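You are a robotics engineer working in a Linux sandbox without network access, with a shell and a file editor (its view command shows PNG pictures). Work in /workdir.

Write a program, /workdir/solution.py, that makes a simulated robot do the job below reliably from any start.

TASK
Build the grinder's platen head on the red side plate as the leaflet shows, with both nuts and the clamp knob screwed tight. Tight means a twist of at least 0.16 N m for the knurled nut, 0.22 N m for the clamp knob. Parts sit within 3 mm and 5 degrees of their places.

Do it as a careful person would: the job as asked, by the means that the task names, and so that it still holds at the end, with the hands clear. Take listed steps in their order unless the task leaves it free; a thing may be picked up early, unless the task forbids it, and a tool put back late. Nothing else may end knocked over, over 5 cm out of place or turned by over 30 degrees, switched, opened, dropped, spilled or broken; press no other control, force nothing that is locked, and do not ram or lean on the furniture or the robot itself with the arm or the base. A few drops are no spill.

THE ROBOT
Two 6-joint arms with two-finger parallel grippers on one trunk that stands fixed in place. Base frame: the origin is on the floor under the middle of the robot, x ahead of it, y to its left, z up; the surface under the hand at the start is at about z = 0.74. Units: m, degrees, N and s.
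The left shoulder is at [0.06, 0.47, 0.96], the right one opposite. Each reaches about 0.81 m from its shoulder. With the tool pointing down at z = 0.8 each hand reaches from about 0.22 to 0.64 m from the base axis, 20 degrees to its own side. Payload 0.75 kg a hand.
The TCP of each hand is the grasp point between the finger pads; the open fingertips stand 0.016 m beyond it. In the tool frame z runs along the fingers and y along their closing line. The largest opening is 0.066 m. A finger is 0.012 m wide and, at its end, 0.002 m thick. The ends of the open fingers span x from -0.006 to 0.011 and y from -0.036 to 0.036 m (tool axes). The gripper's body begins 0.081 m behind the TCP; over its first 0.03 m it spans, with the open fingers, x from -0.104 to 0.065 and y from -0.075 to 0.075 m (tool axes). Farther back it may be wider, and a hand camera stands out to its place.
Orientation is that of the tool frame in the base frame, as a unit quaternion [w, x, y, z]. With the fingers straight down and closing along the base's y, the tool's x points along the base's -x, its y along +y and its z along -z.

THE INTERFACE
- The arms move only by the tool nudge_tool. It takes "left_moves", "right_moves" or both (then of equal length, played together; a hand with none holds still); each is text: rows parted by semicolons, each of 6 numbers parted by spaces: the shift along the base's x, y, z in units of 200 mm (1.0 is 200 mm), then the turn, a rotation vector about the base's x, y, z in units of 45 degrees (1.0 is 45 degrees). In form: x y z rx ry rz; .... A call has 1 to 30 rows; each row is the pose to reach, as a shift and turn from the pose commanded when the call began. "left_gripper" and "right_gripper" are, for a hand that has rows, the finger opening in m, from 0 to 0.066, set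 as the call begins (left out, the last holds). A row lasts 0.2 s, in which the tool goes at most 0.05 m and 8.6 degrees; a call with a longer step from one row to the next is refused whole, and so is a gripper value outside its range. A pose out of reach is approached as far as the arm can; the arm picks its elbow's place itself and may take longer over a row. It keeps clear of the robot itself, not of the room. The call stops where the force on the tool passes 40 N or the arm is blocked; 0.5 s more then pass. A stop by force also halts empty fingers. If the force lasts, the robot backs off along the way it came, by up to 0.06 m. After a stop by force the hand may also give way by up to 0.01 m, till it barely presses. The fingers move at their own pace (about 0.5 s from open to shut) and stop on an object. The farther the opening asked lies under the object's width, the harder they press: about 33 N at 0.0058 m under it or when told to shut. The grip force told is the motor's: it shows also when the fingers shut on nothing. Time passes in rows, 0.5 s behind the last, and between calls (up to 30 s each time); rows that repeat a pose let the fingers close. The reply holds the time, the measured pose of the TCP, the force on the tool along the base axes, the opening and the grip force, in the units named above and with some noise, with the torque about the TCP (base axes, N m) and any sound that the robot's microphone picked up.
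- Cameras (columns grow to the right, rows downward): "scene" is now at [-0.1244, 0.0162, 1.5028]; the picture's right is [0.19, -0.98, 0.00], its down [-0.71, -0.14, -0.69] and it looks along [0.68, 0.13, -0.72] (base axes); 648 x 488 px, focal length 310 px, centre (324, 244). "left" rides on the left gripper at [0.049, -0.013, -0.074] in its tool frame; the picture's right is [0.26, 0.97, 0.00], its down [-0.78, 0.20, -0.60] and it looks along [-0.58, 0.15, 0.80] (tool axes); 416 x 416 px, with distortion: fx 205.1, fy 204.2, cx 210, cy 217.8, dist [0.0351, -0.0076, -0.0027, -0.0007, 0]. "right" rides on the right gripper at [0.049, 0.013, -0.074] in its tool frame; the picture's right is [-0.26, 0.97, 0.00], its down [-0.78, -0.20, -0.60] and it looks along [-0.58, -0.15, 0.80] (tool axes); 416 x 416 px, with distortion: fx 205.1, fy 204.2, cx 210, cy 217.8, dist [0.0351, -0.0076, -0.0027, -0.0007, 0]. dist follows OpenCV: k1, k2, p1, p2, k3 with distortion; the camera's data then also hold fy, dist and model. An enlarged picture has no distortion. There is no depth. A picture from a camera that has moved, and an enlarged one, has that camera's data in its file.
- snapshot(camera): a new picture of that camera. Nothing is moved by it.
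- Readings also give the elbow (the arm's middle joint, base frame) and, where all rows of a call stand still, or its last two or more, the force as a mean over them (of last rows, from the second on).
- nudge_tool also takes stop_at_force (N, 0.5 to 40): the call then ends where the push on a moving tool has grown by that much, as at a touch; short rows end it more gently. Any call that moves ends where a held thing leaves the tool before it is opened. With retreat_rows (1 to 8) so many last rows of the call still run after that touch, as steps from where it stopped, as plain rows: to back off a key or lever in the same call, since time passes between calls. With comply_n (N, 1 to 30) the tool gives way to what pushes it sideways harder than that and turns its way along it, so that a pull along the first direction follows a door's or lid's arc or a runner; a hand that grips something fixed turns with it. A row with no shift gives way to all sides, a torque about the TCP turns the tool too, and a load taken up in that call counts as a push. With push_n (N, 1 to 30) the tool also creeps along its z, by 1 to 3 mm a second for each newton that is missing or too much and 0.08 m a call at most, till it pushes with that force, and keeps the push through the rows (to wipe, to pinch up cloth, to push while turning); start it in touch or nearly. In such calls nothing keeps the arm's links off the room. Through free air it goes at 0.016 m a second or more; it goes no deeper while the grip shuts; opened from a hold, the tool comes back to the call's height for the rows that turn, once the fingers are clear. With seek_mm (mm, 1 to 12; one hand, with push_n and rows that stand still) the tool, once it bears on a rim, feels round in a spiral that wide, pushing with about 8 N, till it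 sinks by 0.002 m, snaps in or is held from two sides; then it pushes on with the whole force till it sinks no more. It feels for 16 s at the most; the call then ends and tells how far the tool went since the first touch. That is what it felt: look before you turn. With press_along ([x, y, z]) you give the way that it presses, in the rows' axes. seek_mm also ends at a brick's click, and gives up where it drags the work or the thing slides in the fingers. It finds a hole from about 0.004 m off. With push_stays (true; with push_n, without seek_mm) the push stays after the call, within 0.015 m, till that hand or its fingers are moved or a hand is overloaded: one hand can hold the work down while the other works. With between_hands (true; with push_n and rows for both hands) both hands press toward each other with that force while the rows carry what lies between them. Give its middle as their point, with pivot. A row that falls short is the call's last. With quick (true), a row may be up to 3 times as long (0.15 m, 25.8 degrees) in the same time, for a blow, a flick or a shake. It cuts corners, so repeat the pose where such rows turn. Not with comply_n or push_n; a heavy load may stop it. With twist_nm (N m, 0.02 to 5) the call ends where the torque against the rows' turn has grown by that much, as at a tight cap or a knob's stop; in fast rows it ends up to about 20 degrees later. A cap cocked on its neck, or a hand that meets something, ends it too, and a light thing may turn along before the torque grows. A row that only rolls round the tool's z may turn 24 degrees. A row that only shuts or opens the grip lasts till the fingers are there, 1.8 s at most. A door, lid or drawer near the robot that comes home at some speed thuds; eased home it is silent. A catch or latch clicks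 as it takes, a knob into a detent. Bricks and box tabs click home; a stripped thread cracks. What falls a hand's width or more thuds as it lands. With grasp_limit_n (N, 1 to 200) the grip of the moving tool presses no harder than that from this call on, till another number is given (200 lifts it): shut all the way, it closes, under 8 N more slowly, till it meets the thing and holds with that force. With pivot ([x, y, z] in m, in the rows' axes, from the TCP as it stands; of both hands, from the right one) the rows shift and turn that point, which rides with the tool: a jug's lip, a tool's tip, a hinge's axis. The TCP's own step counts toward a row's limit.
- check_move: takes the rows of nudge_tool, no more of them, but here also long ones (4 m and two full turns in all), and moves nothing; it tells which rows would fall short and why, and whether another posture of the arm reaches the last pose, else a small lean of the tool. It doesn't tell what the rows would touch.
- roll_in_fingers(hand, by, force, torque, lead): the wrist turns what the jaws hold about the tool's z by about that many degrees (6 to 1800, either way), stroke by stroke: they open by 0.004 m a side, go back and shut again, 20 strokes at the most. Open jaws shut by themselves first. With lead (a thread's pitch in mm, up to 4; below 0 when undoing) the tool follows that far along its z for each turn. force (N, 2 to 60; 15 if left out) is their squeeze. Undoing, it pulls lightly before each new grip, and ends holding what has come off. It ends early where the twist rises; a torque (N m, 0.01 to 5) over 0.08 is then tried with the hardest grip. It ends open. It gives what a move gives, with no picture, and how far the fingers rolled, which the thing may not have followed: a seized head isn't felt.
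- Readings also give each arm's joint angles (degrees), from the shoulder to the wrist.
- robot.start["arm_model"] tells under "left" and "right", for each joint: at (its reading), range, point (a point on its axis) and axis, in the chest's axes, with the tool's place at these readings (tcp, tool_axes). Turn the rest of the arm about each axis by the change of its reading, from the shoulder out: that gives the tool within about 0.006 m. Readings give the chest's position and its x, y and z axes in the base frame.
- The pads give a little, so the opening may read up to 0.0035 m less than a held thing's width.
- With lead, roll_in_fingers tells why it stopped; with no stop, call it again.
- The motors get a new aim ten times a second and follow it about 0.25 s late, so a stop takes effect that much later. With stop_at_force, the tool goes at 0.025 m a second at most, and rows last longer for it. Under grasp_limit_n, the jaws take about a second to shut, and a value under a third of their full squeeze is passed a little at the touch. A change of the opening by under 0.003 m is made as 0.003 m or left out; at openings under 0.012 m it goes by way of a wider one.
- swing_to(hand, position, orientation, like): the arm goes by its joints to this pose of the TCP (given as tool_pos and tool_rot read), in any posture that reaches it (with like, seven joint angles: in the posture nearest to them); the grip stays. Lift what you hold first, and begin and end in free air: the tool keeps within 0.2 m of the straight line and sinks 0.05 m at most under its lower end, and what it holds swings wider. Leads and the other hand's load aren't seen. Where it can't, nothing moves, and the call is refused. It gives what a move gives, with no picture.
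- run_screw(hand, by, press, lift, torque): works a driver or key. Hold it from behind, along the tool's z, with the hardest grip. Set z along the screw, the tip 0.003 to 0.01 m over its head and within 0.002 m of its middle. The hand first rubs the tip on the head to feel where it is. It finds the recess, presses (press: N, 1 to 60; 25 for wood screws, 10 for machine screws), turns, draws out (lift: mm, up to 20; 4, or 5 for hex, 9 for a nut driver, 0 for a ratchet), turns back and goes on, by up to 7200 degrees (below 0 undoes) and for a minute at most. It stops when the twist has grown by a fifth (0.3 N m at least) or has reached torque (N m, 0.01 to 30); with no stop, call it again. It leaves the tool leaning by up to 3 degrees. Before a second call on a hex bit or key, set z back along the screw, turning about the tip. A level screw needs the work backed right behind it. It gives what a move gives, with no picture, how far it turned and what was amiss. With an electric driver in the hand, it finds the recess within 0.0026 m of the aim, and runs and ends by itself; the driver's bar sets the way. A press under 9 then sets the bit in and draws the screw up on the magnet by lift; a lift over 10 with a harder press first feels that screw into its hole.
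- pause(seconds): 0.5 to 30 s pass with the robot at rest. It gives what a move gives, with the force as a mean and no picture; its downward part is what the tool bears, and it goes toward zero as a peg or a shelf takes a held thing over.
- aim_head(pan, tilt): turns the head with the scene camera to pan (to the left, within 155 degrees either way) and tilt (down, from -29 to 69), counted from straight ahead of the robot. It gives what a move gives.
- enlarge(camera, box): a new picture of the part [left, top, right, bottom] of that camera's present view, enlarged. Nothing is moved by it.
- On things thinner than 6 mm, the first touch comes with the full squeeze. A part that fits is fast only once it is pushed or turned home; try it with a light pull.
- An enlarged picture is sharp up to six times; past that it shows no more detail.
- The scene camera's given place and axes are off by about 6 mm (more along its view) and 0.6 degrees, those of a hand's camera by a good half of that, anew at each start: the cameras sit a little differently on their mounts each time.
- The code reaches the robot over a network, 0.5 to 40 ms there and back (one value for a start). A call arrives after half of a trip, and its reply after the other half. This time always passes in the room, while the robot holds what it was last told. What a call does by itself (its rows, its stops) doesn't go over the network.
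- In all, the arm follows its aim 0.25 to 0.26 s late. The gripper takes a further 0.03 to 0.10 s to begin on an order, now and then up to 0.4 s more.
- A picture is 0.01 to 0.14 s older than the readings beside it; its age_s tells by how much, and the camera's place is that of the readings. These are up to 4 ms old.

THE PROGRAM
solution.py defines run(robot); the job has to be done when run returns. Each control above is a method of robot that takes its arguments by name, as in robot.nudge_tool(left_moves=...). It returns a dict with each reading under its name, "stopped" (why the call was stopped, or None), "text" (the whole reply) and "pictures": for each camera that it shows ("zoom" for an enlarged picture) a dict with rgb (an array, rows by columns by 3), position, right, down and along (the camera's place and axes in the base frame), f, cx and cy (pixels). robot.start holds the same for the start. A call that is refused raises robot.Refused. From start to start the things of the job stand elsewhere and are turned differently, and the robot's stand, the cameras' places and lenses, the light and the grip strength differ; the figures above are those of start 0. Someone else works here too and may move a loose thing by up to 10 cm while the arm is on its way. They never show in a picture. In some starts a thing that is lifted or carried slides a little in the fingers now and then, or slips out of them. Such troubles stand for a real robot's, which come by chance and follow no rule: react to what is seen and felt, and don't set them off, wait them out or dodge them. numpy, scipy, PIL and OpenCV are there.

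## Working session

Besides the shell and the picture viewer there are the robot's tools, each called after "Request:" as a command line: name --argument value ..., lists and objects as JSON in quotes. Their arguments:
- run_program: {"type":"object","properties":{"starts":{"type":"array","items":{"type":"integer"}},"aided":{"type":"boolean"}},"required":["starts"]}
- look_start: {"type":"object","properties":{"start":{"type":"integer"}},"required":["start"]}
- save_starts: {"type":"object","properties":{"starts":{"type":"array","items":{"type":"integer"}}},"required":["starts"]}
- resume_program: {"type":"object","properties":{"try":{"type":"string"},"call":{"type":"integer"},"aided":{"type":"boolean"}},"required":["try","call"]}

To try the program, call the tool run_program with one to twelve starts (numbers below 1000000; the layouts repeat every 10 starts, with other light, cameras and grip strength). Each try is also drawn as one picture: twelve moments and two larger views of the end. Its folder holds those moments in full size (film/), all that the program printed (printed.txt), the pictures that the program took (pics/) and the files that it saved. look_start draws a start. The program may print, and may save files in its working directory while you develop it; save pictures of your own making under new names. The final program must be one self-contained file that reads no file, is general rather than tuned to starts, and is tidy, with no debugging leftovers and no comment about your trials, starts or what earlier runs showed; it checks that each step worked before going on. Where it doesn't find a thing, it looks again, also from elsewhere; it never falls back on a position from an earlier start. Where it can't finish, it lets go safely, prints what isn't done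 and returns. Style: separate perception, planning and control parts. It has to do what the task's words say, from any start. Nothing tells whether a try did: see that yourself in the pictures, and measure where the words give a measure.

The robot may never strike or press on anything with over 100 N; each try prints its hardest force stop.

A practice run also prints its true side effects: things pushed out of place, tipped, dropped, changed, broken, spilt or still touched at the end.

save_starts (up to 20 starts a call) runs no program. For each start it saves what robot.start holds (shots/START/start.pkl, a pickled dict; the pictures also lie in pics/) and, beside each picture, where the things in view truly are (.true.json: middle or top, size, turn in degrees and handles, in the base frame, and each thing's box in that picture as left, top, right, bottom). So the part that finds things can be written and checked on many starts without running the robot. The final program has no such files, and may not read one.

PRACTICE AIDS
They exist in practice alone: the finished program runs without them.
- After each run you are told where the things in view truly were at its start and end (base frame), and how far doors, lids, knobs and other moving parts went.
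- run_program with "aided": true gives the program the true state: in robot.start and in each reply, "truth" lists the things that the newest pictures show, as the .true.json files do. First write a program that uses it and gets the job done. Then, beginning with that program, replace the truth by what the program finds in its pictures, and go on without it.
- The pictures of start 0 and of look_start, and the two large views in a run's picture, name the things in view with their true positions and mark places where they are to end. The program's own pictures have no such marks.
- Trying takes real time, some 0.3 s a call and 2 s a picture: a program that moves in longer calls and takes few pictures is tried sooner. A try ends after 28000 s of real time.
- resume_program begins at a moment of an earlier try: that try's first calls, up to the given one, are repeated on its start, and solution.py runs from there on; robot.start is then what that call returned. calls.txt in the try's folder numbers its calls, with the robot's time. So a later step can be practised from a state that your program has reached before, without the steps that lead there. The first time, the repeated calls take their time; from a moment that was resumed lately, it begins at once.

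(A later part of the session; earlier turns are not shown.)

```bash
cd /workdir && cat src/80_job.py
```

```text
# ======================================================================================
# Handling a part
# ======================================================================================

# Where the part is aimed beside its pin's axis, try by try.
OFFSETS = MM * np.array([[0, 0, 0], [0, 0, 0], [-1.2, 0, 0], [0.6, 1, 0], [0.6, -1, 0]])
MOST_DRIFT = MM * np.array([2, 2, 3])


class Handling:
    """One hand takes one part to one seat."""

    def __init__(self, cell, thing, carry, seat):
        self.cell, self.thing, self.carry, self.seat = cell, thing, carry, seat
        self.arm, self.kind = cell.arms[carry.side], thing.kind
        self.origin = None      # the hand's pose as it took the part
        self.aloft = False      # whether the part would fall if the hand let go
        self.offset = OFFSETS[0]
        self.height = 0.0       # how high above its goal the part is aimed
        self.drift = np.zeros(3)    # how far the hand ends beside its aim on the way down
        self.torques = []       # the twists read while screwing

    def run(self):
        self.cell.park(but=self.arm)
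        height = self.thing.place[2] - self.seat.pose[2, 3]
        if self.seat.thread and proud(self.kind, self.thing.pose, self.seat) is not None:
            self.screw(self.take_up(np.clip(height, 0, self.seat.thread.travel)))
        else:
            self.pick()
            height = self.enter() if self.seat.entry else self.hover()
            if self.seat.thread:
                self.screw(height)
            else:
                self.lower(-1.5 * MM, 10 * MM)
                self.release()
        self.withdraw()

    def hand_at(self, height):
        """The hand's pose that holds the part so high above its goal."""
        return frame(self.offset) @ raised(self.carry.goal, height) @ inverse(self.arm.held)

    def check_grip(self):
        if not -5 * MM < self.arm.opening - grip_width(self.kind) < 3 * MM:
            raise Trouble("the %s is not held properly" % self.kind.name)

    def look_in_hand(self):
        """Measures how the part lies in the fingers."""
        arm, thing = self.arm, self.thing
        thing.pose = arm.tips @ arm.held
        self.check_grip()
        seen = self.cell.look_at(arm, thing, 3 * MM, freedom(2 * MM, 2 * MM, 1.5 * DEG, 2 * DEG))
        if seen.score < 0.78:
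            swivelled = [arm.tips @ turn(1, angle) @ arm.held for angle in span(35 * DEG, 7 * DEG)]
            anew = self.cell.look_at(arm, thing, 8 * MM, freedom(5 * MM, 5 * MM, 5 * DEG, 5 * DEG), swivelled)
            seen = anew if anew.score > seen.score + 0.05 else seen
        if seen.score < 0.55:
            raise Trouble("the %s is not seen in the fingers" % self.kind.name)
        thing.pose, arm.held = seen.pose, inverse(arm.tips) @ seen.pose
        true_pose(arm, thing)  #DBG

    def look_at_seat(self, height):
        """How far the part's rim stands above its seat, which is expected to be by height."""
        self.thing.pose = raised(self.carry.goal, height)
        for doubt in (self.kind.mass > 0, True):
            if doubt:
                self.cell.fix(self.arm)
            seen = self.cell.look_at(self.arm, self.thing, 3 * MM, freedom(2 * MM, 4 * MM, 2 * DEG, 0))
            true_pose(None, self.thing)  #DBG
            above = proud(self.kind, seen.pose, self.seat) if seen.score > 0.55 else None
            if above is not None and abs(above - height) < 2 * MM:
                break
        if above is None:
            raise Trouble("the %s is not seen at its seat" % self.kind.name)
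        return above

    def pick(self):
        arm, thing, carry, kind = self.arm, self.thing, self.carry, self.kind
        thing.pose = carry.source
        self.origin = thing.pose @ carry.approach
        rise = thing.skin[:, 2].max() - self.origin[2, 3]
        self.cell.travel(arm, raised(self.origin, rise + 2 * HOVER), carry.opening)
        spread = freedom(5 * MM, 3 * MM, 3 * DEG if lean(thing.pose) > 0.5 * DEG else 0, 6 * DEG)
        for slack, least, height in ((12 * MM, 0.55, 8 * MM), (3 * MM, 0.45, 4 * MM)):
            seen = self.cell.look_at(arm, thing, slack, spread)
            if seen.score < least:
                raise Trouble("the %s is not where it was" % kind.name)
            thing.pose, self.origin = seen.pose, seen.pose @ carry.approach
            arm.settle(raised(self.origin, rise + height), 1.2 * MM, 3 * MM)
        arm.line(self.origin)
        there = arm.settle(self.origin, 1.3 * MM, max(1.0 * MM, kind.height / 20))
        say(" at grasp", difference(arm.tips, self.origin)[:3] * 1000)  #DBG
        if not there:
            raise Trouble("the fingers did not get round the %s" % kind.name)
        arm.grip(0.0)
        say(" gripped", arm.opening * 1000, arm.reply[arm.side + "_gripper_force"], difference(arm.tips, self.origin)[:3] * 1000)  #DBG
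        arm.load, arm.held = thing, inverse(arm.tips) @ self.origin @ inverse(carry.grasp)
        self.check_grip()
        arm.burden, self.aloft = kind.mass, True
        arm.line(raised(arm.tips, 25 * MM), 5 * MM, free=False)
        self.look_in_hand()
        if arm.burden and thing.leaning:
            self.level_off()

    def level_off(self):
        """Draws a heavy part that was tipped to be reached nearer, so that it is carried level."""
        arm, thing = self.arm, self.thing
        level = frame(thing.place + 15 * MM * UP) @ turn(2, heading(thing.pose))
        pose = within_reach(arm.calibration, level @ inverse(arm.held))
        if clearances(apply(pose @ arm.held, self.kind.skin), self.cell.bench.obstacles(thing)).min() > 10 * MM:
            self.cell.travel(arm, pose)

    def release(self):
        arm = self.arm
        if arm.burden:
            arm.burden = 0.0
            arm.line(arm.tips, free=False)
        self.thing.pose = arm.tips @ arm.held
        arm.grip(self.carry.opening)
        arm.load, self.aloft = None, False

    def aim_at(self, height):
        """The pose to aim at so that the part ends so high above its goal, given the hand's drift."""
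        self.height = height
        return frame(-self.drift) @ self.hand_at(height)

    def step(self, poses):
        """Goes on through the poses; returns by how much the part then misses its aim."""
        self.arm.follow(poses, free=False, onward=True)
        miss = difference(self.arm.tips, self.hand_at(self.height))[:3]
        say("  wiggle" if len(poses) == 10 else "  lower", self.height * 1000, miss * 1000, "drift", self.drift * 1000, self.arm.opening * 1000)  #DBG
        return miss

    def sink(self, height):
        return self.step(between(self.aim_at(self.height), self.aim_at(height), 3.2 * MM, DEG))

    def wiggle(self, radius):
        circle, middle = lathe([(radius / MM, 0)], sides=8), self.aim_at(self.height)
        return self.step([frame(shift) @ middle for shift in (*circle, circle[0])] + [middle])

    def lower(self, end, stride):
        """Lowers the part to a height over its goal, wiggling it where it binds; returns where it got to."""
        for height in np.linspace(self.height, end, int(np.ceil((self.height - end) / stride)) + 1)[1:]:
            miss = self.sink(height)
            for radius in (1.5 * MM, 3 * MM):
                if self.seat.entry and miss[2] > 3 * MM + max(-height, 0):
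                    miss = self.wiggle(radius)
            if miss[2] > 6 * MM or np.linalg.norm(miss[:2]) > 4 * MM:
                break
        return (self.arm.tips @ self.arm.held)[2, 3] - self.carry.goal[2, 3]

    def line_up(self, level):
        """Comes down through free air to just above a level, and anew until the part ends in line."""
        for attempt in range(8):
            self.arm.line(self.aim_at(level + HOVER))
            miss = self.sink(level + 1.5 * MM)
            if np.linalg.norm(miss[:2]) < (0.55 + 0.08 * attempt) * MM and abs(miss[2]) < 2.5 * MM:
                break
            self.drift = np.clip(self.drift + 0.3 * miss, -MOST_DRIFT, MOST_DRIFT)
        say(" at entry", miss * 1000)  #DBG
        true_pose(self.arm, self.thing)  #DBG

    def hover(self):
        """Brings the part over a spot on the table; returns its height then."""
        self.cell.travel(self.arm, self.hand_at(HOVER))
        self.look_in_hand()
        self.arm.settle(self.aim_at(6 * MM), 3 * MM, 3 * MM)
        return self.height

    def start_on(self):
        """Tries once to start the part onto its pin; returns its height then, or infinity if it is not on."""
        seat, level = self.seat, gate(self.kind, self.seat)
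        self.arm.settle(self.aim_at(seat.entry + HOVER), 1.5 * MM, 3 * MM)
        if self.lower(level + HOVER, 13 * MM) > level + HOVER + 6 * MM:
            return np.inf
        self.line_up(level)
        if seat.thread:
            self.sink(seat.thread.travel - 3.5 * MM)
            return self.catch(seat.thread.travel)
        height, held = self.lower(level - 6.5 * MM, 4.1 * MM), self.arm.held
        if height > level - 3.7 * MM:
            return np.inf
        self.look_in_hand()
        if lean(self.thing.pose) > 8 * DEG:
            return np.inf
        self.arm.held = held
        return height

    def enter(self):
        """Brings the part over its pin and starts it onto that; returns its height then."""
        arm, seat = self.arm, self.seat
        self.cell.travel(arm, self.hand_at(seat.entry + HOVER))
        for self.offset in OFFSETS:
            self.cell.fix(arm, close=apply(seat.pose, block((-35, 35), (-35, 35), (-10, seat.entry / MM))))
            self.look_in_hand()
            height = self.start_on()
            if np.isfinite(height):
                self.aloft = False
                return height
            say(" RETRY")  #DBG
            rise = seat.pose[2, 3] + seat.entry + HOVER - (arm.tips @ arm.held)[2, 3]
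            arm.line(raised(arm.tips, rise), 5 * MM)
        raise Trouble("the %s does not go on" % self.kind.name)

    def withdraw(self):
        """Lifts the open hand off a part that it has put down, and checks the part's seat."""
        arm, thing = self.arm, self.thing
        thing.pose = self.carry.goal
        top = max(thing.skin[:, 2].max(), thing.place[2] + self.seat.entry)
        arm.line(raised(arm.tips, top + HOVER - arm.tips[2, 3]), 10 * MM)
        if self.seat.entry:
            if self.look_at_seat(0.0) > SEATED:
                raise Trouble("the %s is not seated" % self.kind.name)
            thing.state = "fitted"

    def break_off(self):
        """After trouble: takes a held part back to where it came from, lets go and lifts the hand."""
        arm, thing = self.arm, self.thing
        if arm.load:
            arm.grip(0.0)
            if arm.opening < 2 * MM:
                arm.burden = 0.0
            elif self.aloft and self.origin is not None:
                if apart(arm.tips[:3, 3], self.origin[:3, 3]) > 10 * MM:
                    self.cell.travel(arm, raised(self.origin, 25 * MM))
                arm.settle(raised(self.origin, 16 * MM))
                arm.line(raised(self.origin, 1 * MM), 4 * MM, free=False)
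            self.release()
        if self.origin is not None:
            self.cell.bench.misses.append(self.origin)
        if thing.state == "loose":
            level = PLATE_TOP if self.cell.bench.over_plate(thing.middle) else PEG_SEAT
            thing.pose, thing.state = frame((*thing.place[:2], level)) @ turn(2, heading(thing.pose)), "lost"
        if arm.tips[2, 3] < 0.92:
            arm.follow([within_reach(arm.calibration, pose)
                        for pose in between(arm.tips, raised(arm.tips, 0.92 - arm.tips[2, 3]), 12 * MM, DEG)])

    # ---- screwing -----------------------------------------------------------------------

    def regrip(self, height):
        arm = self.arm
        arm.settle(raised(self.carry.goal, height) @ self.carry.grasp, 1.5 * MM, 2.5 * MM)
        arm.grip(0.0)
        arm.load, arm.held = self.thing, inverse(self.carry.grasp)
        self.check_grip()

    def stroke(self, pose, angle, piece, limit):
        """Turns the held part clockwise from a pose, piece by piece, until the twist passes the limit.

        Returns the angle that was turned and the greatest twist beyond that of free running.
        """
        arm, pieces, twisting = self.arm, int(np.ceil(angle / piece)), 0.0
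        for angles in np.linspace(0, angle, pieces * int(piece / (6 * DEG)) + 1)[1:].reshape(pieces, -1):
            arm.follow([pose @ turn(2, -turned) @ inverse(arm.held) for turned in angles], free=False)
            self.torques.append(arm.reply[arm.side + "_ft_torque"][2])
            twisting = max(twisting, self.torques[-1] - min(np.median(self.torques), 0.12))
            if twisting > limit:
                break
        return angles[-1], twisting

    def wind_back(self, height, angle):
        """Lets go and turns the hand back by the angle of the last stroke."""
        self.release()
        self.thing.pose = raised(self.carry.goal, height)
        self.arm.follow([self.thing.pose @ turn(2, back) @ self.carry.grasp
                         for back in np.linspace(-angle, 0, int(angle / (7 * DEG)) + 2)])

    def catch(self, height):
        """Gives the part a stroke and a light pull. Lets go only if the thread holds it down.

        Returns the part's height on its thread, or infinity if it came up.
        """
        arm, thread = self.arm, self.seat.thread
        pose = frame(self.offset) @ raised(self.carry.goal, height - 4 * MM)
        angle, _ = self.stroke(pose, self.carry.stroke, 37 * DEG, thread.torque)
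        pressed = arm.tips
        arm.line(raised(pressed, 10 * MM), 3 * MM, free=False)
        say("  pull", angle / DEG, difference(arm.tips, pressed)[:3] * 1000, np.round(self.torques[-3:], 2).tolist())  #DBG
        if arm.tips[2, 3] - pressed[2, 3] > 5.5 * MM:
            self.aloft = True
            return np.inf
        arm.line(pressed, 3 * MM, free=False)
        height = max(height - thread.pitch * angle / (2 * np.pi), 0.0)
        self.wind_back(height, angle)
        return height

    def take_up(self, height):
        """Goes on with a part that is on its pin already; returns its height on the thread."""
        grasp = raised(self.carry.goal, height) @ self.carry.grasp
        self.cell.travel(self.arm, raised(grasp, self.kind.height - HOLDS[self.kind] + 2 * HOVER), self.carry.opening)
        self.cell.fix(self.arm)
        self.regrip(height)
        height = self.catch(height)
        return height if np.isfinite(height) else self.enter()

    def screw(self, height):
        """Runs the part down its thread from a height, stroke by stroke, until it is tight."""
        thread = self.seat.thread
        turned, free, stiff, firm = 0.0, 0.0, 0, 0
        for count in range(90):
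            self.regrip(height)
            pose = raised(self.carry.goal, height - 1.5 * MM)
            if stiff:
                angle, twisting = self.stroke(pose, 26 * DEG, 13 * DEG, 1.6 * thread.torque)
            else:
                piece = (37 if height > 1.2 * thread.pitch else 19) * DEG
                angle, twisting = self.stroke(pose, self.carry.stroke, piece, 0.6 * thread.torque)
            free = 0.0 if twisting > 0.6 * thread.torque else free + angle
            stiff, firm = (stiff + (not free), firm + (twisting > thread.torque)) if free < 70 * DEG else (0, 0)
            turned += angle
            height = max(height - thread.pitch * angle / (2 * np.pi), 0.0)
            say("  stroke", count, height * 1000, angle / DEG, np.round(self.torques[-3:], 2).tolist(), stiff, firm, self.arm.opening * 1000, [(t['centre'], t['yaw'], t['tilt']) for t in TRUTH.get('now', []) if NAMES.get(t['name']) is self.kind and apart(t['centre'], self.seat.pose[:3, 3]) < 0.03])  #DBG
            self.wind_back(height, angle)
            if firm >= 5 or stiff >= 12:
                if not firm:
                    print("The %s is at its stop, but its twist reads low." % self.kind.name)
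                return
            if count % 5 == 4:
                above = self.look_at_seat(height)
                height = max(above, 0.0) if abs(above - height) > 2.5 * MM else height
            if turned * thread.pitch / (2 * np.pi) > 1.6 * thread.travel:
                break
        raise Trouble("the %s did not come tight" % self.kind.name)


# ======================================================================================
# The job
# ======================================================================================

MOST_TROUBLES = 8       # in one step


def carry_on(cell, kind, seat, search):
    """The handling that next brings a part of this kind nearer to the seat; None once one is on it."""
    bench = cell.bench
    for thing in bench.having("lost", kind):
        search.find(thing)
        if thing.state == "fitted":
            return None
    things = bench.having("loose", kind)
    things = ([thing for thing in things if proud(kind, thing.pose, seat) is not None]
              or [thing for thing in things if thing.leaning or bench.over_plate(thing.middle)] or things)
    calibrations = {side: arm.calibration for side, arm in cell.arms.items()}
    thing, carry, goal = choose_carry(calibrations, bench, things, seat)
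    say("CARRY", kind.name, carry.side, "cost", float(carry.cost), "tilt", 180 - lean(carry.grasp) / DEG, 180 - lean(carry.source @ carry.approach) / DEG, "from", carry.source[:3, 3] * 1000, lean(carry.source) / DEG, "to", carry.goal[:3, 3] * 1000, lean(carry.goal) / DEG, heading(carry.goal) / DEG, "stroke", carry.stroke / DEG)  #DBG
    return Handling(cell, thing, carry, goal)


def bring(cell, kind, seat):
    """Gets a part of this kind onto its seat, and tries anew after each trouble."""
    search, handling, troubles = Search(cell, seat), None, []
    for _ in range(4 * MOST_TROUBLES):
        try:
            if handling:
                handling.break_off()
                handling = None
            if len(troubles) >= MOST_TROUBLES or sum(isinstance(each, Missing) for each in troubles) >= 2:
                break
            handling = carry_on(cell, kind, seat, search)
            if handling:
                handling.run()
            if not handling or handling.thing.state == "fitted":
                return
            handling = None
        except (Trouble, cell.robot.Refused) as trouble:
            troubles.append(trouble)
            say("TROUBLE", trouble)  #DBG
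            checkpoint(cell, 'trouble')  #DBG
    raise Trouble(troubles[-1] if troubles else "the %s does not get there" % kind.name)


def assemble(cell):
    """Takes the leaflet's steps in their order; returns those that are not done."""
    steps = assembly_steps(cell.bench.plate)
    for done, (kind, _, seat) in enumerate(steps):
        if done < len(cell.bench.having("fitted")): continue  #DBG
        checkpoint(cell, kind.name.replace(' ', ''))  #DBG
        try:
            bring(cell, kind, seat)
        except Trouble as trouble:
            print("Stopped: %s." % trouble)
            return steps[done:]
    checkpoint(cell, 'end')  #DBG
    return []


def run(robot):
    robot = Spy(robot)  #DBG
    cell = Cell(robot)
    try:
        cell.prepare()
    except (Trouble, robot.Refused) as trouble:
        print("Not done: nothing is assembled, as %s." % trouble)
        return
    left = assemble(cell)
    for kind, where, _ in left:
        print("Not done: the %s %s." % (kind.name, where))
    if not left:
        print("The platen head is built.")
    with suppress(Trouble, robot.Refused):
        cell.park()
```

```bash
cd /workdir && cat src/60_control.py src/70_cell.py src/90_dbg.py
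```

```text
# ======================================================================================
# Control
# ======================================================================================

# How far each joint sags and sticks: by itself, per N m of the arm's weight and per N m of a load.
SAG = np.array([[0, 0, 0, 0, 0, 0], [0, 0.145, 0.14, 0.8, 0.8, 0], [0, 0.26, 0.08, 0.3, 0.3, 0]]) * DEG
STICTION = np.array([[0.27, 0.29, 0.42, 0.05, 0.15, 0.2], [0, 0.055, 0, 0, 0, 0], [0, 0.09, 0.03, 0, 0, 0]]) * DEG
LEARNING_RATES = np.array([0.4, 0.55, 0.25, 0.12, 0.12, 0.12])


def reading_pose(reply, side):
    w, x, y, z = reply[side + "_tool_rot"]
    return frame(reply[side + "_tool_pos"], Rotation.from_quat([x, y, z, w]).as_matrix())


class Camera:
    """Takes enlarged pictures of places in the room."""

    def __init__(self, robot, name):
        self.robot, self.name = robot, name
        self.lens = View(robot.start["pictures"][name])
        self.gains = white_balance(self.lens)

    def photo(self, eye, points=None):
        """A view that holds the points, or the whole picture, for a camera that is at eye."""
        size = self.lens.size.astype(float)
        box = np.r_[0, 0, size]
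        if points is not None:
            pixels = np.clip(self.lens.project(apply(inverse(eye), points)), 0, size)
            half = size / 2 * np.clip((np.ptp(pixels, axis=0) / size).max(), 1 / 6, 1)
            middle = np.clip((pixels.min(0) + pixels.max(0)) / 2, half, size - half)
            box = np.clip(np.r_[middle - half, middle + half], 0, np.r_[size, size])
        reply = self.robot.enlarge(camera=self.name, box=box.round(1).tolist())
        return View(reply["pictures"]["zoom"], self.gains)


class Arm:
    """Moves a hand's fingertips to true poses, allowing for sag and friction in the joints."""

    def __init__(self, robot, side):
        self.robot, self.side = robot, side
        self.kinematics = Kinematics(side)
        self.camera = Camera(robot, side)
        tool = reading_pose(robot.start, side)
        self.calibration = Calibration(self.kinematics, inverse(tool) @ self.camera.lens.eye)
        self.local = np.eye(4)      # a correction that holds near the last sighting
        self.leads = np.zeros((2, 6))       # learned extra aim of each joint, going down and up
        self.burden = 0.0           # the mass that the hand bears
        self.load = None            # the part in the hand
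        self.held = None            # its pose in the frame of the fingertips
        self.take(robot.start)
        self.aim = self.joints
        self.course = self.joints, np.zeros(6)      # the last target and the way each joint went
        self.sure = False           # whether the aim is known to be the robot's own

    def take(self, reply):
        """Takes in the readings. The tool's pose is told more finely than the joint angles."""
        rough = np.delete(reply[self.side + "_joint angles"], 2) * DEG
        weights = np.array([10.0] * 3 + [0.75] * 3)
        slopes = self.kinematics.jacobian(rough) * weights[:, None]
        miss = difference(reading_pose(reply, self.side), self.kinematics.tool(rough)) * weights
        self.joints = rough + np.linalg.solve(slopes.T @ slopes + np.eye(6), slopes.T @ miss)
        self.opening = reply[self.side + "_opening"]
        self.reply = reply

    @property
    def eye(self):
        return self.local @ self.calibration.camera(self.joints)

    @property
    def tips(self):
        return self.eye @ self.calibration.tips_in_camera

    def joints_for(self, tips):
        return self.calibration.joints(inverse(self.local) @ tips)

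    def aim_for(self, joints, ways=np.zeros(6)):
        """The aim that brings the joints to these angles, each moving its way (-1, 0 or 1)."""
        torques = np.array([np.ones(6), self.kinematics.weight_torques(joints),
                            -9.81 * self.burden * self.kinematics.jacobian(joints)[2]])
        lead = self.leads.mean(0) + ways * (self.leads[1] - self.leads[0]) / 2
        return joints - (SAG * torques).sum(0) + ways * (STICTION * np.abs(torques)).sum(0) + lead

    def swing(self, tips):
        """Goes to a pose in free air by an absolute order, after which the aim is known."""
        joints = self.aim_for(self.joints_for(tips))
        tool = self.kinematics.tool(joints)
        x, y, z, w = Rotation.from_matrix(tool[:3, :3]).as_quat().tolist()
        try:
            self.take(self.robot.swing_to(hand=self.side, position=tool[:3, 3].tolist(),
                                          orientation=[w, x, y, z],
                                          like=(np.insert(joints, 2, 0) / DEG).tolist()))
        except self.robot.Refused:
            return
        self.sure = not self.reply["stopped"]
        self.aim = joints if self.sure else self.joints

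    def send(self, aims, opening=None):
        """Plays the joint aims as rows."""
        options = {} if opening is None else {self.side + "_gripper": float(opening)}
        path, last = [], self.aim
        for aim in aims:
            step = difference(self.kinematics.tool(aim), self.kinematics.tool(last))
            count = int(max(np.linalg.norm(step[:3]) / 0.045, np.linalg.norm(step[3:]) / (8 * DEG))) + 1
            path += [last + (aim - last) * k / count for k in range(1, count + 1)]
            last = aim
        for k in range(0, len(path), 30):
            origin = self.kinematics.tool(self.aim)
            rows = [difference(self.kinematics.tool(aim), origin) / np.repeat([0.2, 45 * DEG], 3)
                    for aim in path[k:k + 30]]
            moves = "; ".join(" ".join("%.6f" % value for value in row) for row in rows)
            self.take(self.robot.nudge_tool(**{self.side + "_moves": moves}, **options))
            self.aim = path[k:k + 30][-1]
            self.sure &= "out of reach" not in self.reply["text"]
            if self.reply["stopped"]:
                self.aim, self.sure = self.joints, False
                raise Trouble("the %s hand was stopped: %s" % (self.side, self.reply["stopped"]))

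    def follow(self, poses, free=True, opening=None, onward=False):
        """Moves the fingertips through the poses, one a row; free if nothing is touched.

        Onward, it goes on from where the last move was to end, so that no joint turns back.
        """
        last, ways = self.course if onward else (self.joints, np.zeros(6))
        start, aims = self.joints, []
        for pose in poses:
            target = self.joints_for(pose)
            if reserve(target) < -2 * DEG:
                raise Trouble("a pose is out of the %s arm's reach" % self.side)
            moving = np.abs(target - last) > 0.04 * DEG
            ways, last = np.where(moving, np.sign(target - last), ways), np.where(moving, target, last)
            aims.append(self.aim_for(last, ways))
        aims += [aims[-1], aims[-1], self.aim_for(last)] if free else [aims[-1]]
        self.course = last, ways * (not free)
        self.send(aims, opening)
        note("follow", side=self.side, start=start, q=self.joints, target=last, aim=self.aim, ways=ways, droop=self.leads.mean(0), leads=self.leads, stiction=np.abs(self.aim_for(last, ways) - self.aim_for(last)), burden=self.burden, n=len(poses), free=free, err=difference(self.tips, poses[-1]), reply=self.reply)  #DBG
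        if free and self.sure:
            short = np.clip(last - self.joints, -0.5 * DEG, 0.5 * DEG) * [ways < 0, ways > 0]
            self.leads = np.clip(0.97 * self.leads + LEARNING_RATES * short, -0.6 * DEG, 0.6 * DEG)

    def line(self, pose, step=8 * MM, free=True):
        self.follow(between(self.tips, pose, step, 3 * DEG), free)

    def settle(self, pose, level=0.9 * MM, vertical=2 * MM):
        """Goes straight to a pose in free air, and again until it is near enough."""
        for attempt in range(7):
            miss = difference(pose, self.tips)
            error = max(np.linalg.norm(miss[:2]) / level, abs(miss[2]) / vertical,
                        np.linalg.norm(miss[3:]) / (0.8 * DEG))
            if error < 1 + 0.15 * max(attempt - 2, 0):
                return True
            self.line(pose)
        self.sure = False
        return error < 3

    def grip(self, opening):
        self.send([self.aim] * 4, opening)

    def photo(self, points=None, screens=()):
        view = self.camera.photo(self.eye, points)
        view.eye = self.eye
        view.screens = hand_shape(self.opening).at(self.tips).solids + list(screens)
        return view
# ======================================================================================
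# Getting about and looking
# ======================================================================================

class Cell:
    """The robot at its bench."""

    def __init__(self, robot):
        self.robot = robot
        self.arms = {side: Arm(robot, side) for side in AXLES}
        self.scene = Camera(robot, "scene")
        self.scene_eye = None
        self.bench = None

    @staticmethod
    def parking(arm):
        return hand_pose((0.26, 0.55 * np.sign(arm.kinematics.shoulder[1]), 1.01), 0, 0)

    def park(self, but=None):
        for arm in self.arms.values():
            if arm is not but and apart(arm.tips[:3, 3], self.parking(arm)[:3, 3]) > 0.04:
                self.travel(arm, self.parking(arm))

    def travel(self, arm, goal, opening=None):
        points = hand_points(max(arm.opening, opening or 0))
        if arm.load:
            points = np.vstack([points, apply(arm.held, arm.load.kind.skin)])
        arm.local = np.eye(4)
        if not arm.sure:
            arm.swing(within_reach(arm.calibration, raised(arm.tips, 20 * MM)))
        arm.follow(route(arm.calibration, self.bench.obstacles(arm.load), points, arm.tips, goal,
                         LOW_CRUISE if arm.burden else CRUISE), opening=opening)

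    def prepare(self):
        for arm in self.arms.values():
            arm.swing(self.parking(arm))
        self.find_plate()
        self.survey()
        for arm in self.arms.values():
            self.calibrate(arm)

    def find_plate(self):
        for pan, tilt in ((0, 46), (25, 42), (-25, 42), (0, 58)):
            self.robot.aim_head(pan=pan, tilt=tilt)
            wide = self.scene.photo(None)
            for place in spot_plate(wide):
                view = self.scene.photo(wide.eye, place + block((-90, 90), (-150, 150), (0, 90)))
                fit = fit_plate(view, place)
                show(view, [(PLATE, fit.pose)], "plate %.2f" % fit.quality)  #DBG
                if fit.quality > 0.7:
                    origin = view.on_level(view.pixels(fit.pose[:3, 3]), PLATE_TOP)
                    self.bench = Bench(frame(origin) @ turn(2, heading(fit.pose)))
                    self.scene_eye = self.bench.plate @ inverse(fit.pose) @ view.eye
                    say("plate", origin * 1000, heading(fit.pose) / DEG, fit.quality)  #DBG
                    return
        raise Trouble("the red plate was not found")

    def scene_view(self, middle, half):
        view = self.scene.photo(self.scene_eye, np.r_[middle, TABLE] + grid(*zip(-np.array(half), half), (0, 0.05)))
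        view.eye, view.screens = self.scene_eye, self.bench.screens()
        return view

    def scene_tiles(self):
        """Overlapping views of the whole bench, each with the place in its middle."""
        self.park()
        return [(self.scene_view(middle, (0.15, 0.18)), middle) for middle in grid((0.41, 0.64), span(0.44, 0.22))]

    def survey(self):
        """Finds the parts, their boards and the bare table with the scene camera."""
        bench = self.bench
        found = find_parts([view for view, _ in self.scene_tiles()])
        say("found", [(s.kind.name, round(float(s.score), 2), (s.pose[:2, 3] * 1000).round().astype(int).tolist()) for s in found])  #DBG
        bench.things = [Thing(sighting.kind, sighting.pose) for sighting in found]
        bench.add_boards()
        for kind, count in STOCK.items():
            behind_plate = bench.plate @ frame((0.14, 0, TABLE - PLATE_TOP))
            bench.things += [Thing(kind, behind_plate, "lost") for _ in range(count - len(bench.having("loose", kind)))]
        places = grid(np.arange(0.28, 0.46, 0.01), span(0.36, 0.01), (TABLE,))
        bench.free_spots = np.c_[places[:, :2], bare_table(self.scene_view((0.37, 0), (0.19, 0.46)), places)]

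    def calibrate_fingertips(self, arm):
        arm.grip(0.045)
        view = arm.photo(apply(arm.tips, block((-15, 15), (-35, 35), (-15, 5))))
        view.eye, view.screens = inverse(arm.calibration.tips_in_camera), []
        fit = fit_fingertips(view, arm.opening)
        show(view, [(fingertip_shape(arm.opening), fit.pose)], "tips %.2f" % fit.quality)  #DBG
        say("tips", arm.side, fit.pose[:3, 3] * 1000, fit.quality)  #DBG
        if fit.quality > 0.75:
            arm.calibration.mount = frame(-fit.pose[:3, 3]) @ arm.calibration.mount
        arm.grip(WIDEST)
        return fit.quality > 0.75

    def calibrate(self, arm):
        """Looks at the plate from several postures to learn the arm's errors."""
        self.park(but=arm)
        target = apply(self.bench.plate, 0.7 * AXLES[arm.side])
        azimuth = bearing_to(arm.calibration, target)
        fingertips, fixes = False, 0
        for aside, tilt, back, height in ((0, 5, 0.13, 0.18), (50, 0, 0.12, 0.15), (-50, 0, 0.12, 0.15),
                                          (0, 25, 0.11, 0.135), (0, -8, 0.2, 0.135), (0, 0, 0.22, 0.07),
                                          (30, 15, 0.15, 0.18), (-30, 15, 0.15, 0.14)):
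            toward = azimuth + 0.4 * aside * DEG
            place = target - back * np.array([np.cos(toward), np.sin(toward), 0]) + height * UP
            pose = hand_pose(place, azimuth + aside * DEG, tilt * DEG)
            self.travel(arm, within_reach(arm.calibration, pose))
            fingertips = fingertips or self.calibrate_fingertips(arm)
            fixes += self.fix(arm, (45, 20, 15, 12, 8)[min(fixes, 4)] * MM)
            if fixes >= 6 and fingertips:
                return
        if fixes < 4 or not fingertips:
            raise Trouble("the %s hand's camera could not be calibrated" % arm.side)

    def fix(self, arm, slack=4 * MM, close=None):
        """Corrects the arm's idea of where it is from a look at the plate."""
        plate = self.bench.plate
        if arm.load:
            arm.load.pose = arm.tips @ arm.held
        screens = [planes for thing in self.bench.having("loose") for planes in thing.solids]
        views = [arm.photo(None, screens)] + ([arm.photo(close, screens)] if close is not None else [])
        fixture = self.bench.fixture()
        for reach in (slack, 2.5 * slack):
            fit = fit_fixture(views, fixture, plate, reach)
            if fit.quality > 0.6 and fit.count > 60:
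                break
        else:
            show(views[0], [(fixture, fit.pose)], "nofix %.2f" % fit.quality)  #DBG
            say("no fix", fit.quality, fit.count)  #DBG
            return False
        show(views[0], [(fixture, fit.pose)], "fix %.2f" % fit.quality)  #DBG
        before = arm.tips  #DBG
        seen = inverse(views[0].eye) @ fit.pose
        arm.calibration.learn(arm.joints, seen, plate, fit.information)
        arm.local = plate @ inverse(seen) @ inverse(arm.calibration.camera(arm.joints))
        say(" fix", fit.quality, fit.count, difference(arm.tips, before)[:3] * 1000, difference(arm.tips, before)[3:] / DEG)  #DBG
        return True

    def look_at(self, arm, thing, slack, spread, others=()):
        """The sighting, in a close view from a hand, of a part near its supposed pose or one of the others."""
        region = (thing.skin[:, None] + block(*[(-4 - slack / MM, 4 + slack / MM)] * 3)).reshape(-1, 3)
        view = arm.photo(region, self.bench.screens(thing))
        guesses = [raised(thing.pose, height * MM) for height in (0, 1.5, -1.5, 3, -3)]
        seen = fit_close(view, thing.kind, guesses + list(others), slack, spread)
        show(view, [(thing.kind.shape, seen.pose)], "part %.2f" % seen.score)  #DBG
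        say(" look", thing.kind.name, float(seen.score), "tint", float(tint(view, thing.kind, seen.pose)), difference(seen.pose, thing.pose)[:3] * 1000, difference(seen.pose, thing.pose)[3:] / DEG)  #DBG
        return seen


class Search:
    """Finds a lost part: on its pin, else with the scene camera, else with the hands' cameras."""

    def __init__(self, cell, seat):
        self.cell, self.bench, self.seat = cell, cell.bench, seat
        self.eyes = []      # where the close looks so far were taken from

    def go_and_see(self, target, distance, earlier):
        """Points a hand at the target and returns its arm, or None if no hand gets a sight of it."""
        obstacles = self.bench.obstacles()
        _, pose, arm = min(((*vantage(arm.calibration, obstacles, target, distance, earlier), arm)
                            for arm in self.cell.arms.values()), key=first)
        if pose is None:
            return None
        self.cell.park(but=arm)
        self.cell.travel(arm, pose, WIDEST)
        earlier.append(arm.eye[:3, 3])
        return arm

    def view_of(self, target, distance, half, earlier):
        arm = self.go_and_see(target, distance, earlier)
        return arm and arm.photo(target + grid((-half, half), (-half, half), (0,)), self.bench.screens())

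    def on_pin(self, thing):
        kind, seat = thing.kind, self.seat
        thing.pose = raised(seat.pose, seat.entry)
        for _ in range(2):
            arm = self.go_and_see(apply(seat.pose, kind.middle), seat.entry + 40 * MM, self.eyes)
            if arm:
                self.cell.fix(arm)
                hull = apply(seat.pose, kind.skin)
                view = arm.photo(np.vstack([hull - 8 * MM, hull + 8 * MM + seat.entry * UP]), self.bench.screens())
                seen = fit_on_pin(view, kind, seat.pose, seat.entry)
                show(view, [(kind.shape, seen.pose)], "part pin %.2f" % seen.score)  #DBG
                say(" on pin", float(seen.score), difference(seen.pose, seat.pose)[:3] * 1000, lean(seen.pose) / DEG)  #DBG
                above = proud(kind, seen.pose, seat)
                if seen.score > 0.6 and above is not None:
                    done = above < SEATED and not seat.thread
                    thing.pose, thing.state = (seat.pose, "fitted") if done else (seen.pose, "loose")
                    return True
                if seen.score < 0.3:
                    break
        return False

    def confirm(self, thing, hint):
        """Takes a close look at where the part seems to be, and another from elsewhere."""
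        kind, thing.pose = thing.kind, hint
        size = np.linalg.norm(kind.skin - kind.middle, axis=1).max()
        view = self.view_of(thing.middle, 55 * MM + size / 2, size + 22 * MM, self.eyes)
        sightings = sight_strays(view, kind, self.bench, thing.middle, 30 * MM, 2)[:6] if view else []
        show_strays(view, sightings, "close")  #DBG
        if not sightings or sightings[0].score < 0.4:
            return False
        thing.pose = sightings[0].pose
        view = self.view_of(thing.middle, 55 * MM + size / 2, size + 16 * MM, self.eyes) or view
        sightings += sight_strays(view, kind, self.bench, thing.middle, 12 * MM, 1)[:4]
        best = agreed(sightings, (sightings[0].view, view))
        show_strays(view, [best], "second")  #DBG
        thing.pose = best.pose
        true_pose(None, thing)  #DBG
        if best.score > 0.55 and not self.bench.knows(kind, best.pose):
            thing.state = "loose"
        return thing.state == "loose"

    def hints(self, kind, last):
        """Poses where a part may be, from ever wider looks."""
        tiles = self.cell.scene_tiles()
        sightings = [sighting for view, middle in tiles
                     for sighting in sight_strays(view, kind, self.bench, middle, 0.2, 2)]
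        if kind is PLATEN:
            sightings += [sighting for view, _ in tiles for sighting in sight_parts(view, kind, 2)]
        places = grid(np.arange(0.31, 0.72, 0.135), span(0.54, 0.18), (PEG_SEAT,))
        places = [np.r_[last[:2], PEG_SEAT], *sorted(places, key=lambda place: apart(place, last))]
        for place in [None] + places:
            if place is not None:
                view = self.view_of(place, 0.14, 0.11, [])
                sightings = sight_strays(view, kind, self.bench, place, 0.14, 3) if view else []
                show_strays(view, sightings, "wide")  #DBG
            yield from distinct(sightings, last)[:2]

    def find(self, thing):
        guess = thing.pose
        near_pin = apart(thing.place, self.seat.pose[:3, 3]) < 40 * MM
        if near_pin and self.on_pin(thing):
            return
        thing.pose = guess
        for hint in islice(self.hints(thing.kind, guess[:3, 3]), 8):
            say(" hint", float(hint.score), hint.pose[:3, 3] * 1000, lean(hint.pose) / DEG)  #DBG
            if self.confirm(thing, hint.pose):
                return
            thing.pose = guess
        if not self.on_pin(thing):
            thing.pose = guess
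            raise Missing("the %s is not found" % thing.kind.name)
LOG = []
T0 = time.time()
def note(what, **kw):
    if 'reply' in kw: kw['reply'] = {k: v for k, v in kw['reply'].items() if k not in ('pictures', 'arm_model')}
    LOG.append(dict(kw, what=what, call=CALLS[0]))
CALLS = [0]
TRUTH = {}
def say(*a):
    with np.printoptions(suppress=True, precision=1, linewidth=200, floatmode='fixed'):
        s = ' '.join([str(CALLS[0])] + [('%.2f' % x if isinstance(x, float) else str(x)) for x in a])
    open('log.txt', 'a').write(s + '\n')
def show(v, items, txt=''):
    im = v.rgb[..., ::-1].copy()
    for shape, pose in items:
        e = visible_edges(v, shape, pose)
        if len(e.points) == 0: continue
        px = v.pixels(apply(pose, e.points)); o, w = edge_offsets(v, px, e, 2)
        for u, g in zip(px, (abs(o) < 1.2) & (w > .2)):
            cv2.circle(im, tuple(int(a) for a in np.round(u * 8)), 5, (0, 255, 0) if g else (255, 0, 255), -1, cv2.LINE_AA, 3)
    note('view', tag=txt, eye=v.eye, focal=v.focal, centre=v.centre, screens=v.screens if 'part' in txt else None, poses=[p for _, p in items])
    cv2.putText(im, '%d %s' % (CALLS[0], txt), (2, 14), 0, 0.5, (0, 255, 255), 1)
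    cv2.imwrite('v%04d_%s.jpg' % (CALLS[0], txt.split(' ')[0]), im, [1, 88])
def show_strays(v, S, tag):
    if v is None: return say(' ', tag, 'no view')
    show(v, [(s.kind.shape, s.pose) for s in S[:1]], '%s %.2f' % (tag, S[0].score if S else 0))
    say(' ', tag, [(round(float(s.score), 2), (apply(s.pose, s.kind.middle) * 1000).round().astype(int).tolist(), int(lean(s.pose) / DEG)) for s in S[:3]])
BUDGET = [2600]
class Overrun(BaseException): pass
class Spy:
    def __init__(s, r): s._r = r; s.start = r.start; s.Refused = r.Refused
    def __getattr__(s, n):
        f = getattr(s._r, n)
        def g(**kw):
            if CALLS[0] > BUDGET[0]: save(); raise Overrun()
            r = f(**kw); CALLS[0] += 1
            if 'truth' in r: TRUTH['now'] = r['truth']; note('truth', truth=r['truth'])
            if r.get('stopped'): say('STOPPED', r['stopped'])
            t = r.get('text', '')
            for l in t.splitlines():
                if any(k in l.lower() for k in ('sound', 'hear', 'thud', 'click', 'crack', 'short', 'reach')): say('TEXT', l[:200])
            return r
        return g
def save(): pickle.dump(LOG, open('log.pkl', 'wb'))
JOB = []
NAMES = {'short spacer': SPACER, 'sealed bearing': BEARING, 'distance sleeve': SLEEVE, 'rubber tyred wheel': BLACK_WHEEL, 'blue idler wheel': BLUE_WHEEL, 'thrust washer': WASHER, 'knurled nut': NUT, 'clamp knob': KNOB, 'flat platen': PLATEN}
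def true_pose(arm, thing):
    if 'now' not in TRUTH: return
    pose = arm.tips @ arm.held if arm else thing.pose
    c = apply(pose, np.array([-0.0108 * (thing.kind is PLATEN), 0, thing.kind.height / 2]))
    P = JOB[0].bench.plate[:3, 3]; c = c + [0.49 - P[0], 0.1 * (P[1] > 0.05) - P[1], 0]
    T = [t for t in TRUTH['now'] if NAMES.get(t['name']) is thing.kind]
    if T:
        t = min(T, key=lambda t: np.linalg.norm(t['centre'] - c))
        say('   truth', (t['centre'] - c) * 1000, 'tilt', t['tilt'], 'mine', lean(pose) / DEG, 'at', t['centre'])
KINDS = {k.name: k for k in STOCK}
def pack(job):
    b = job.bench
    cam = lambda c: dict(gains=c.gains, lens={k: getattr(c.lens, k) for k in ('focal', 'centre', 'size')})
    st = dict(call=CALLS[0], bench={k: v for k, v in vars(b).items() if k != 'things'}, scene=cam(job.scene),
              job={k: v for k, v in vars(job).items() if k not in ('robot', 'arms', 'scene', 'bench')},
              things=[(t.kind.name, {k: v for k, v in vars(t).items() if k != 'kind'}) for t in b.things], arms={})
    for s, a in job.arms.items():
        c = a.calibration
        st['arms'][s] = dict(cal=dict(mount=c.mount, errors=c.errors, sightings=list(c.sightings)), load=b.things.index(a.load) if a.load else None,
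                             cam=cam(a.camera), own={k: getattr(a, k) for k in ('local', 'leads', 'burden', 'held', 'aim', 'sure', 'course')})
    return st
def checkpoint(job, tag):
    JOB[:] = [job]
    pickle.dump(pack(job), open('ck%04d_%s.pkl' % (CALLS[0], tag), 'wb'))
def unpack_bench(st):
    return Bench(things=[Thing(KINDS[n], **d) for n, d in st['things']], **st['bench'])
def restore(robot, blob):
    import base64, zlib
    global white_balance
    st = pickle.loads(zlib.decompress(base64.b64decode(blob)))
    CALLS[0] = st['call']
    pic = dict(rgb=np.zeros((8, 8, 3), np.uint8), right=[1, 0, 0], down=[0, 1, 0], along=[0, 0, 1], position=[0, 0, 0], f=1, cx=1, cy=1)
    robot.start = dict(robot.start, pictures={k: pic for k in ('left', 'right', 'scene')})
    white_balance = lambda v: 1
    job = Cell(robot)
    job.bench = unpack_bench(st); vars(job).update(st['job'])
    def cam(c, d): c.gains = d['gains']; vars(c.lens).update(d['lens'])
    cam(job.scene, st['scene'])
    for s, a in job.arms.items():
        d = st['arms'][s]
        vars(a.calibration).update(d['cal']); cam(a.camera, d['cam']); vars(a).update(d['own'])
        a.load = None if d['load'] is None else job.bench.things[d['load']]
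    JOB[:] = [job]
    return job

_run = run
def run(robot):
    import traceback
    try: _run(robot)
    except Exception:
        say('CRASH', traceback.format_exc()); raise
    finally:
        say('END real %d s' % (time.time() - T0)); save()
```

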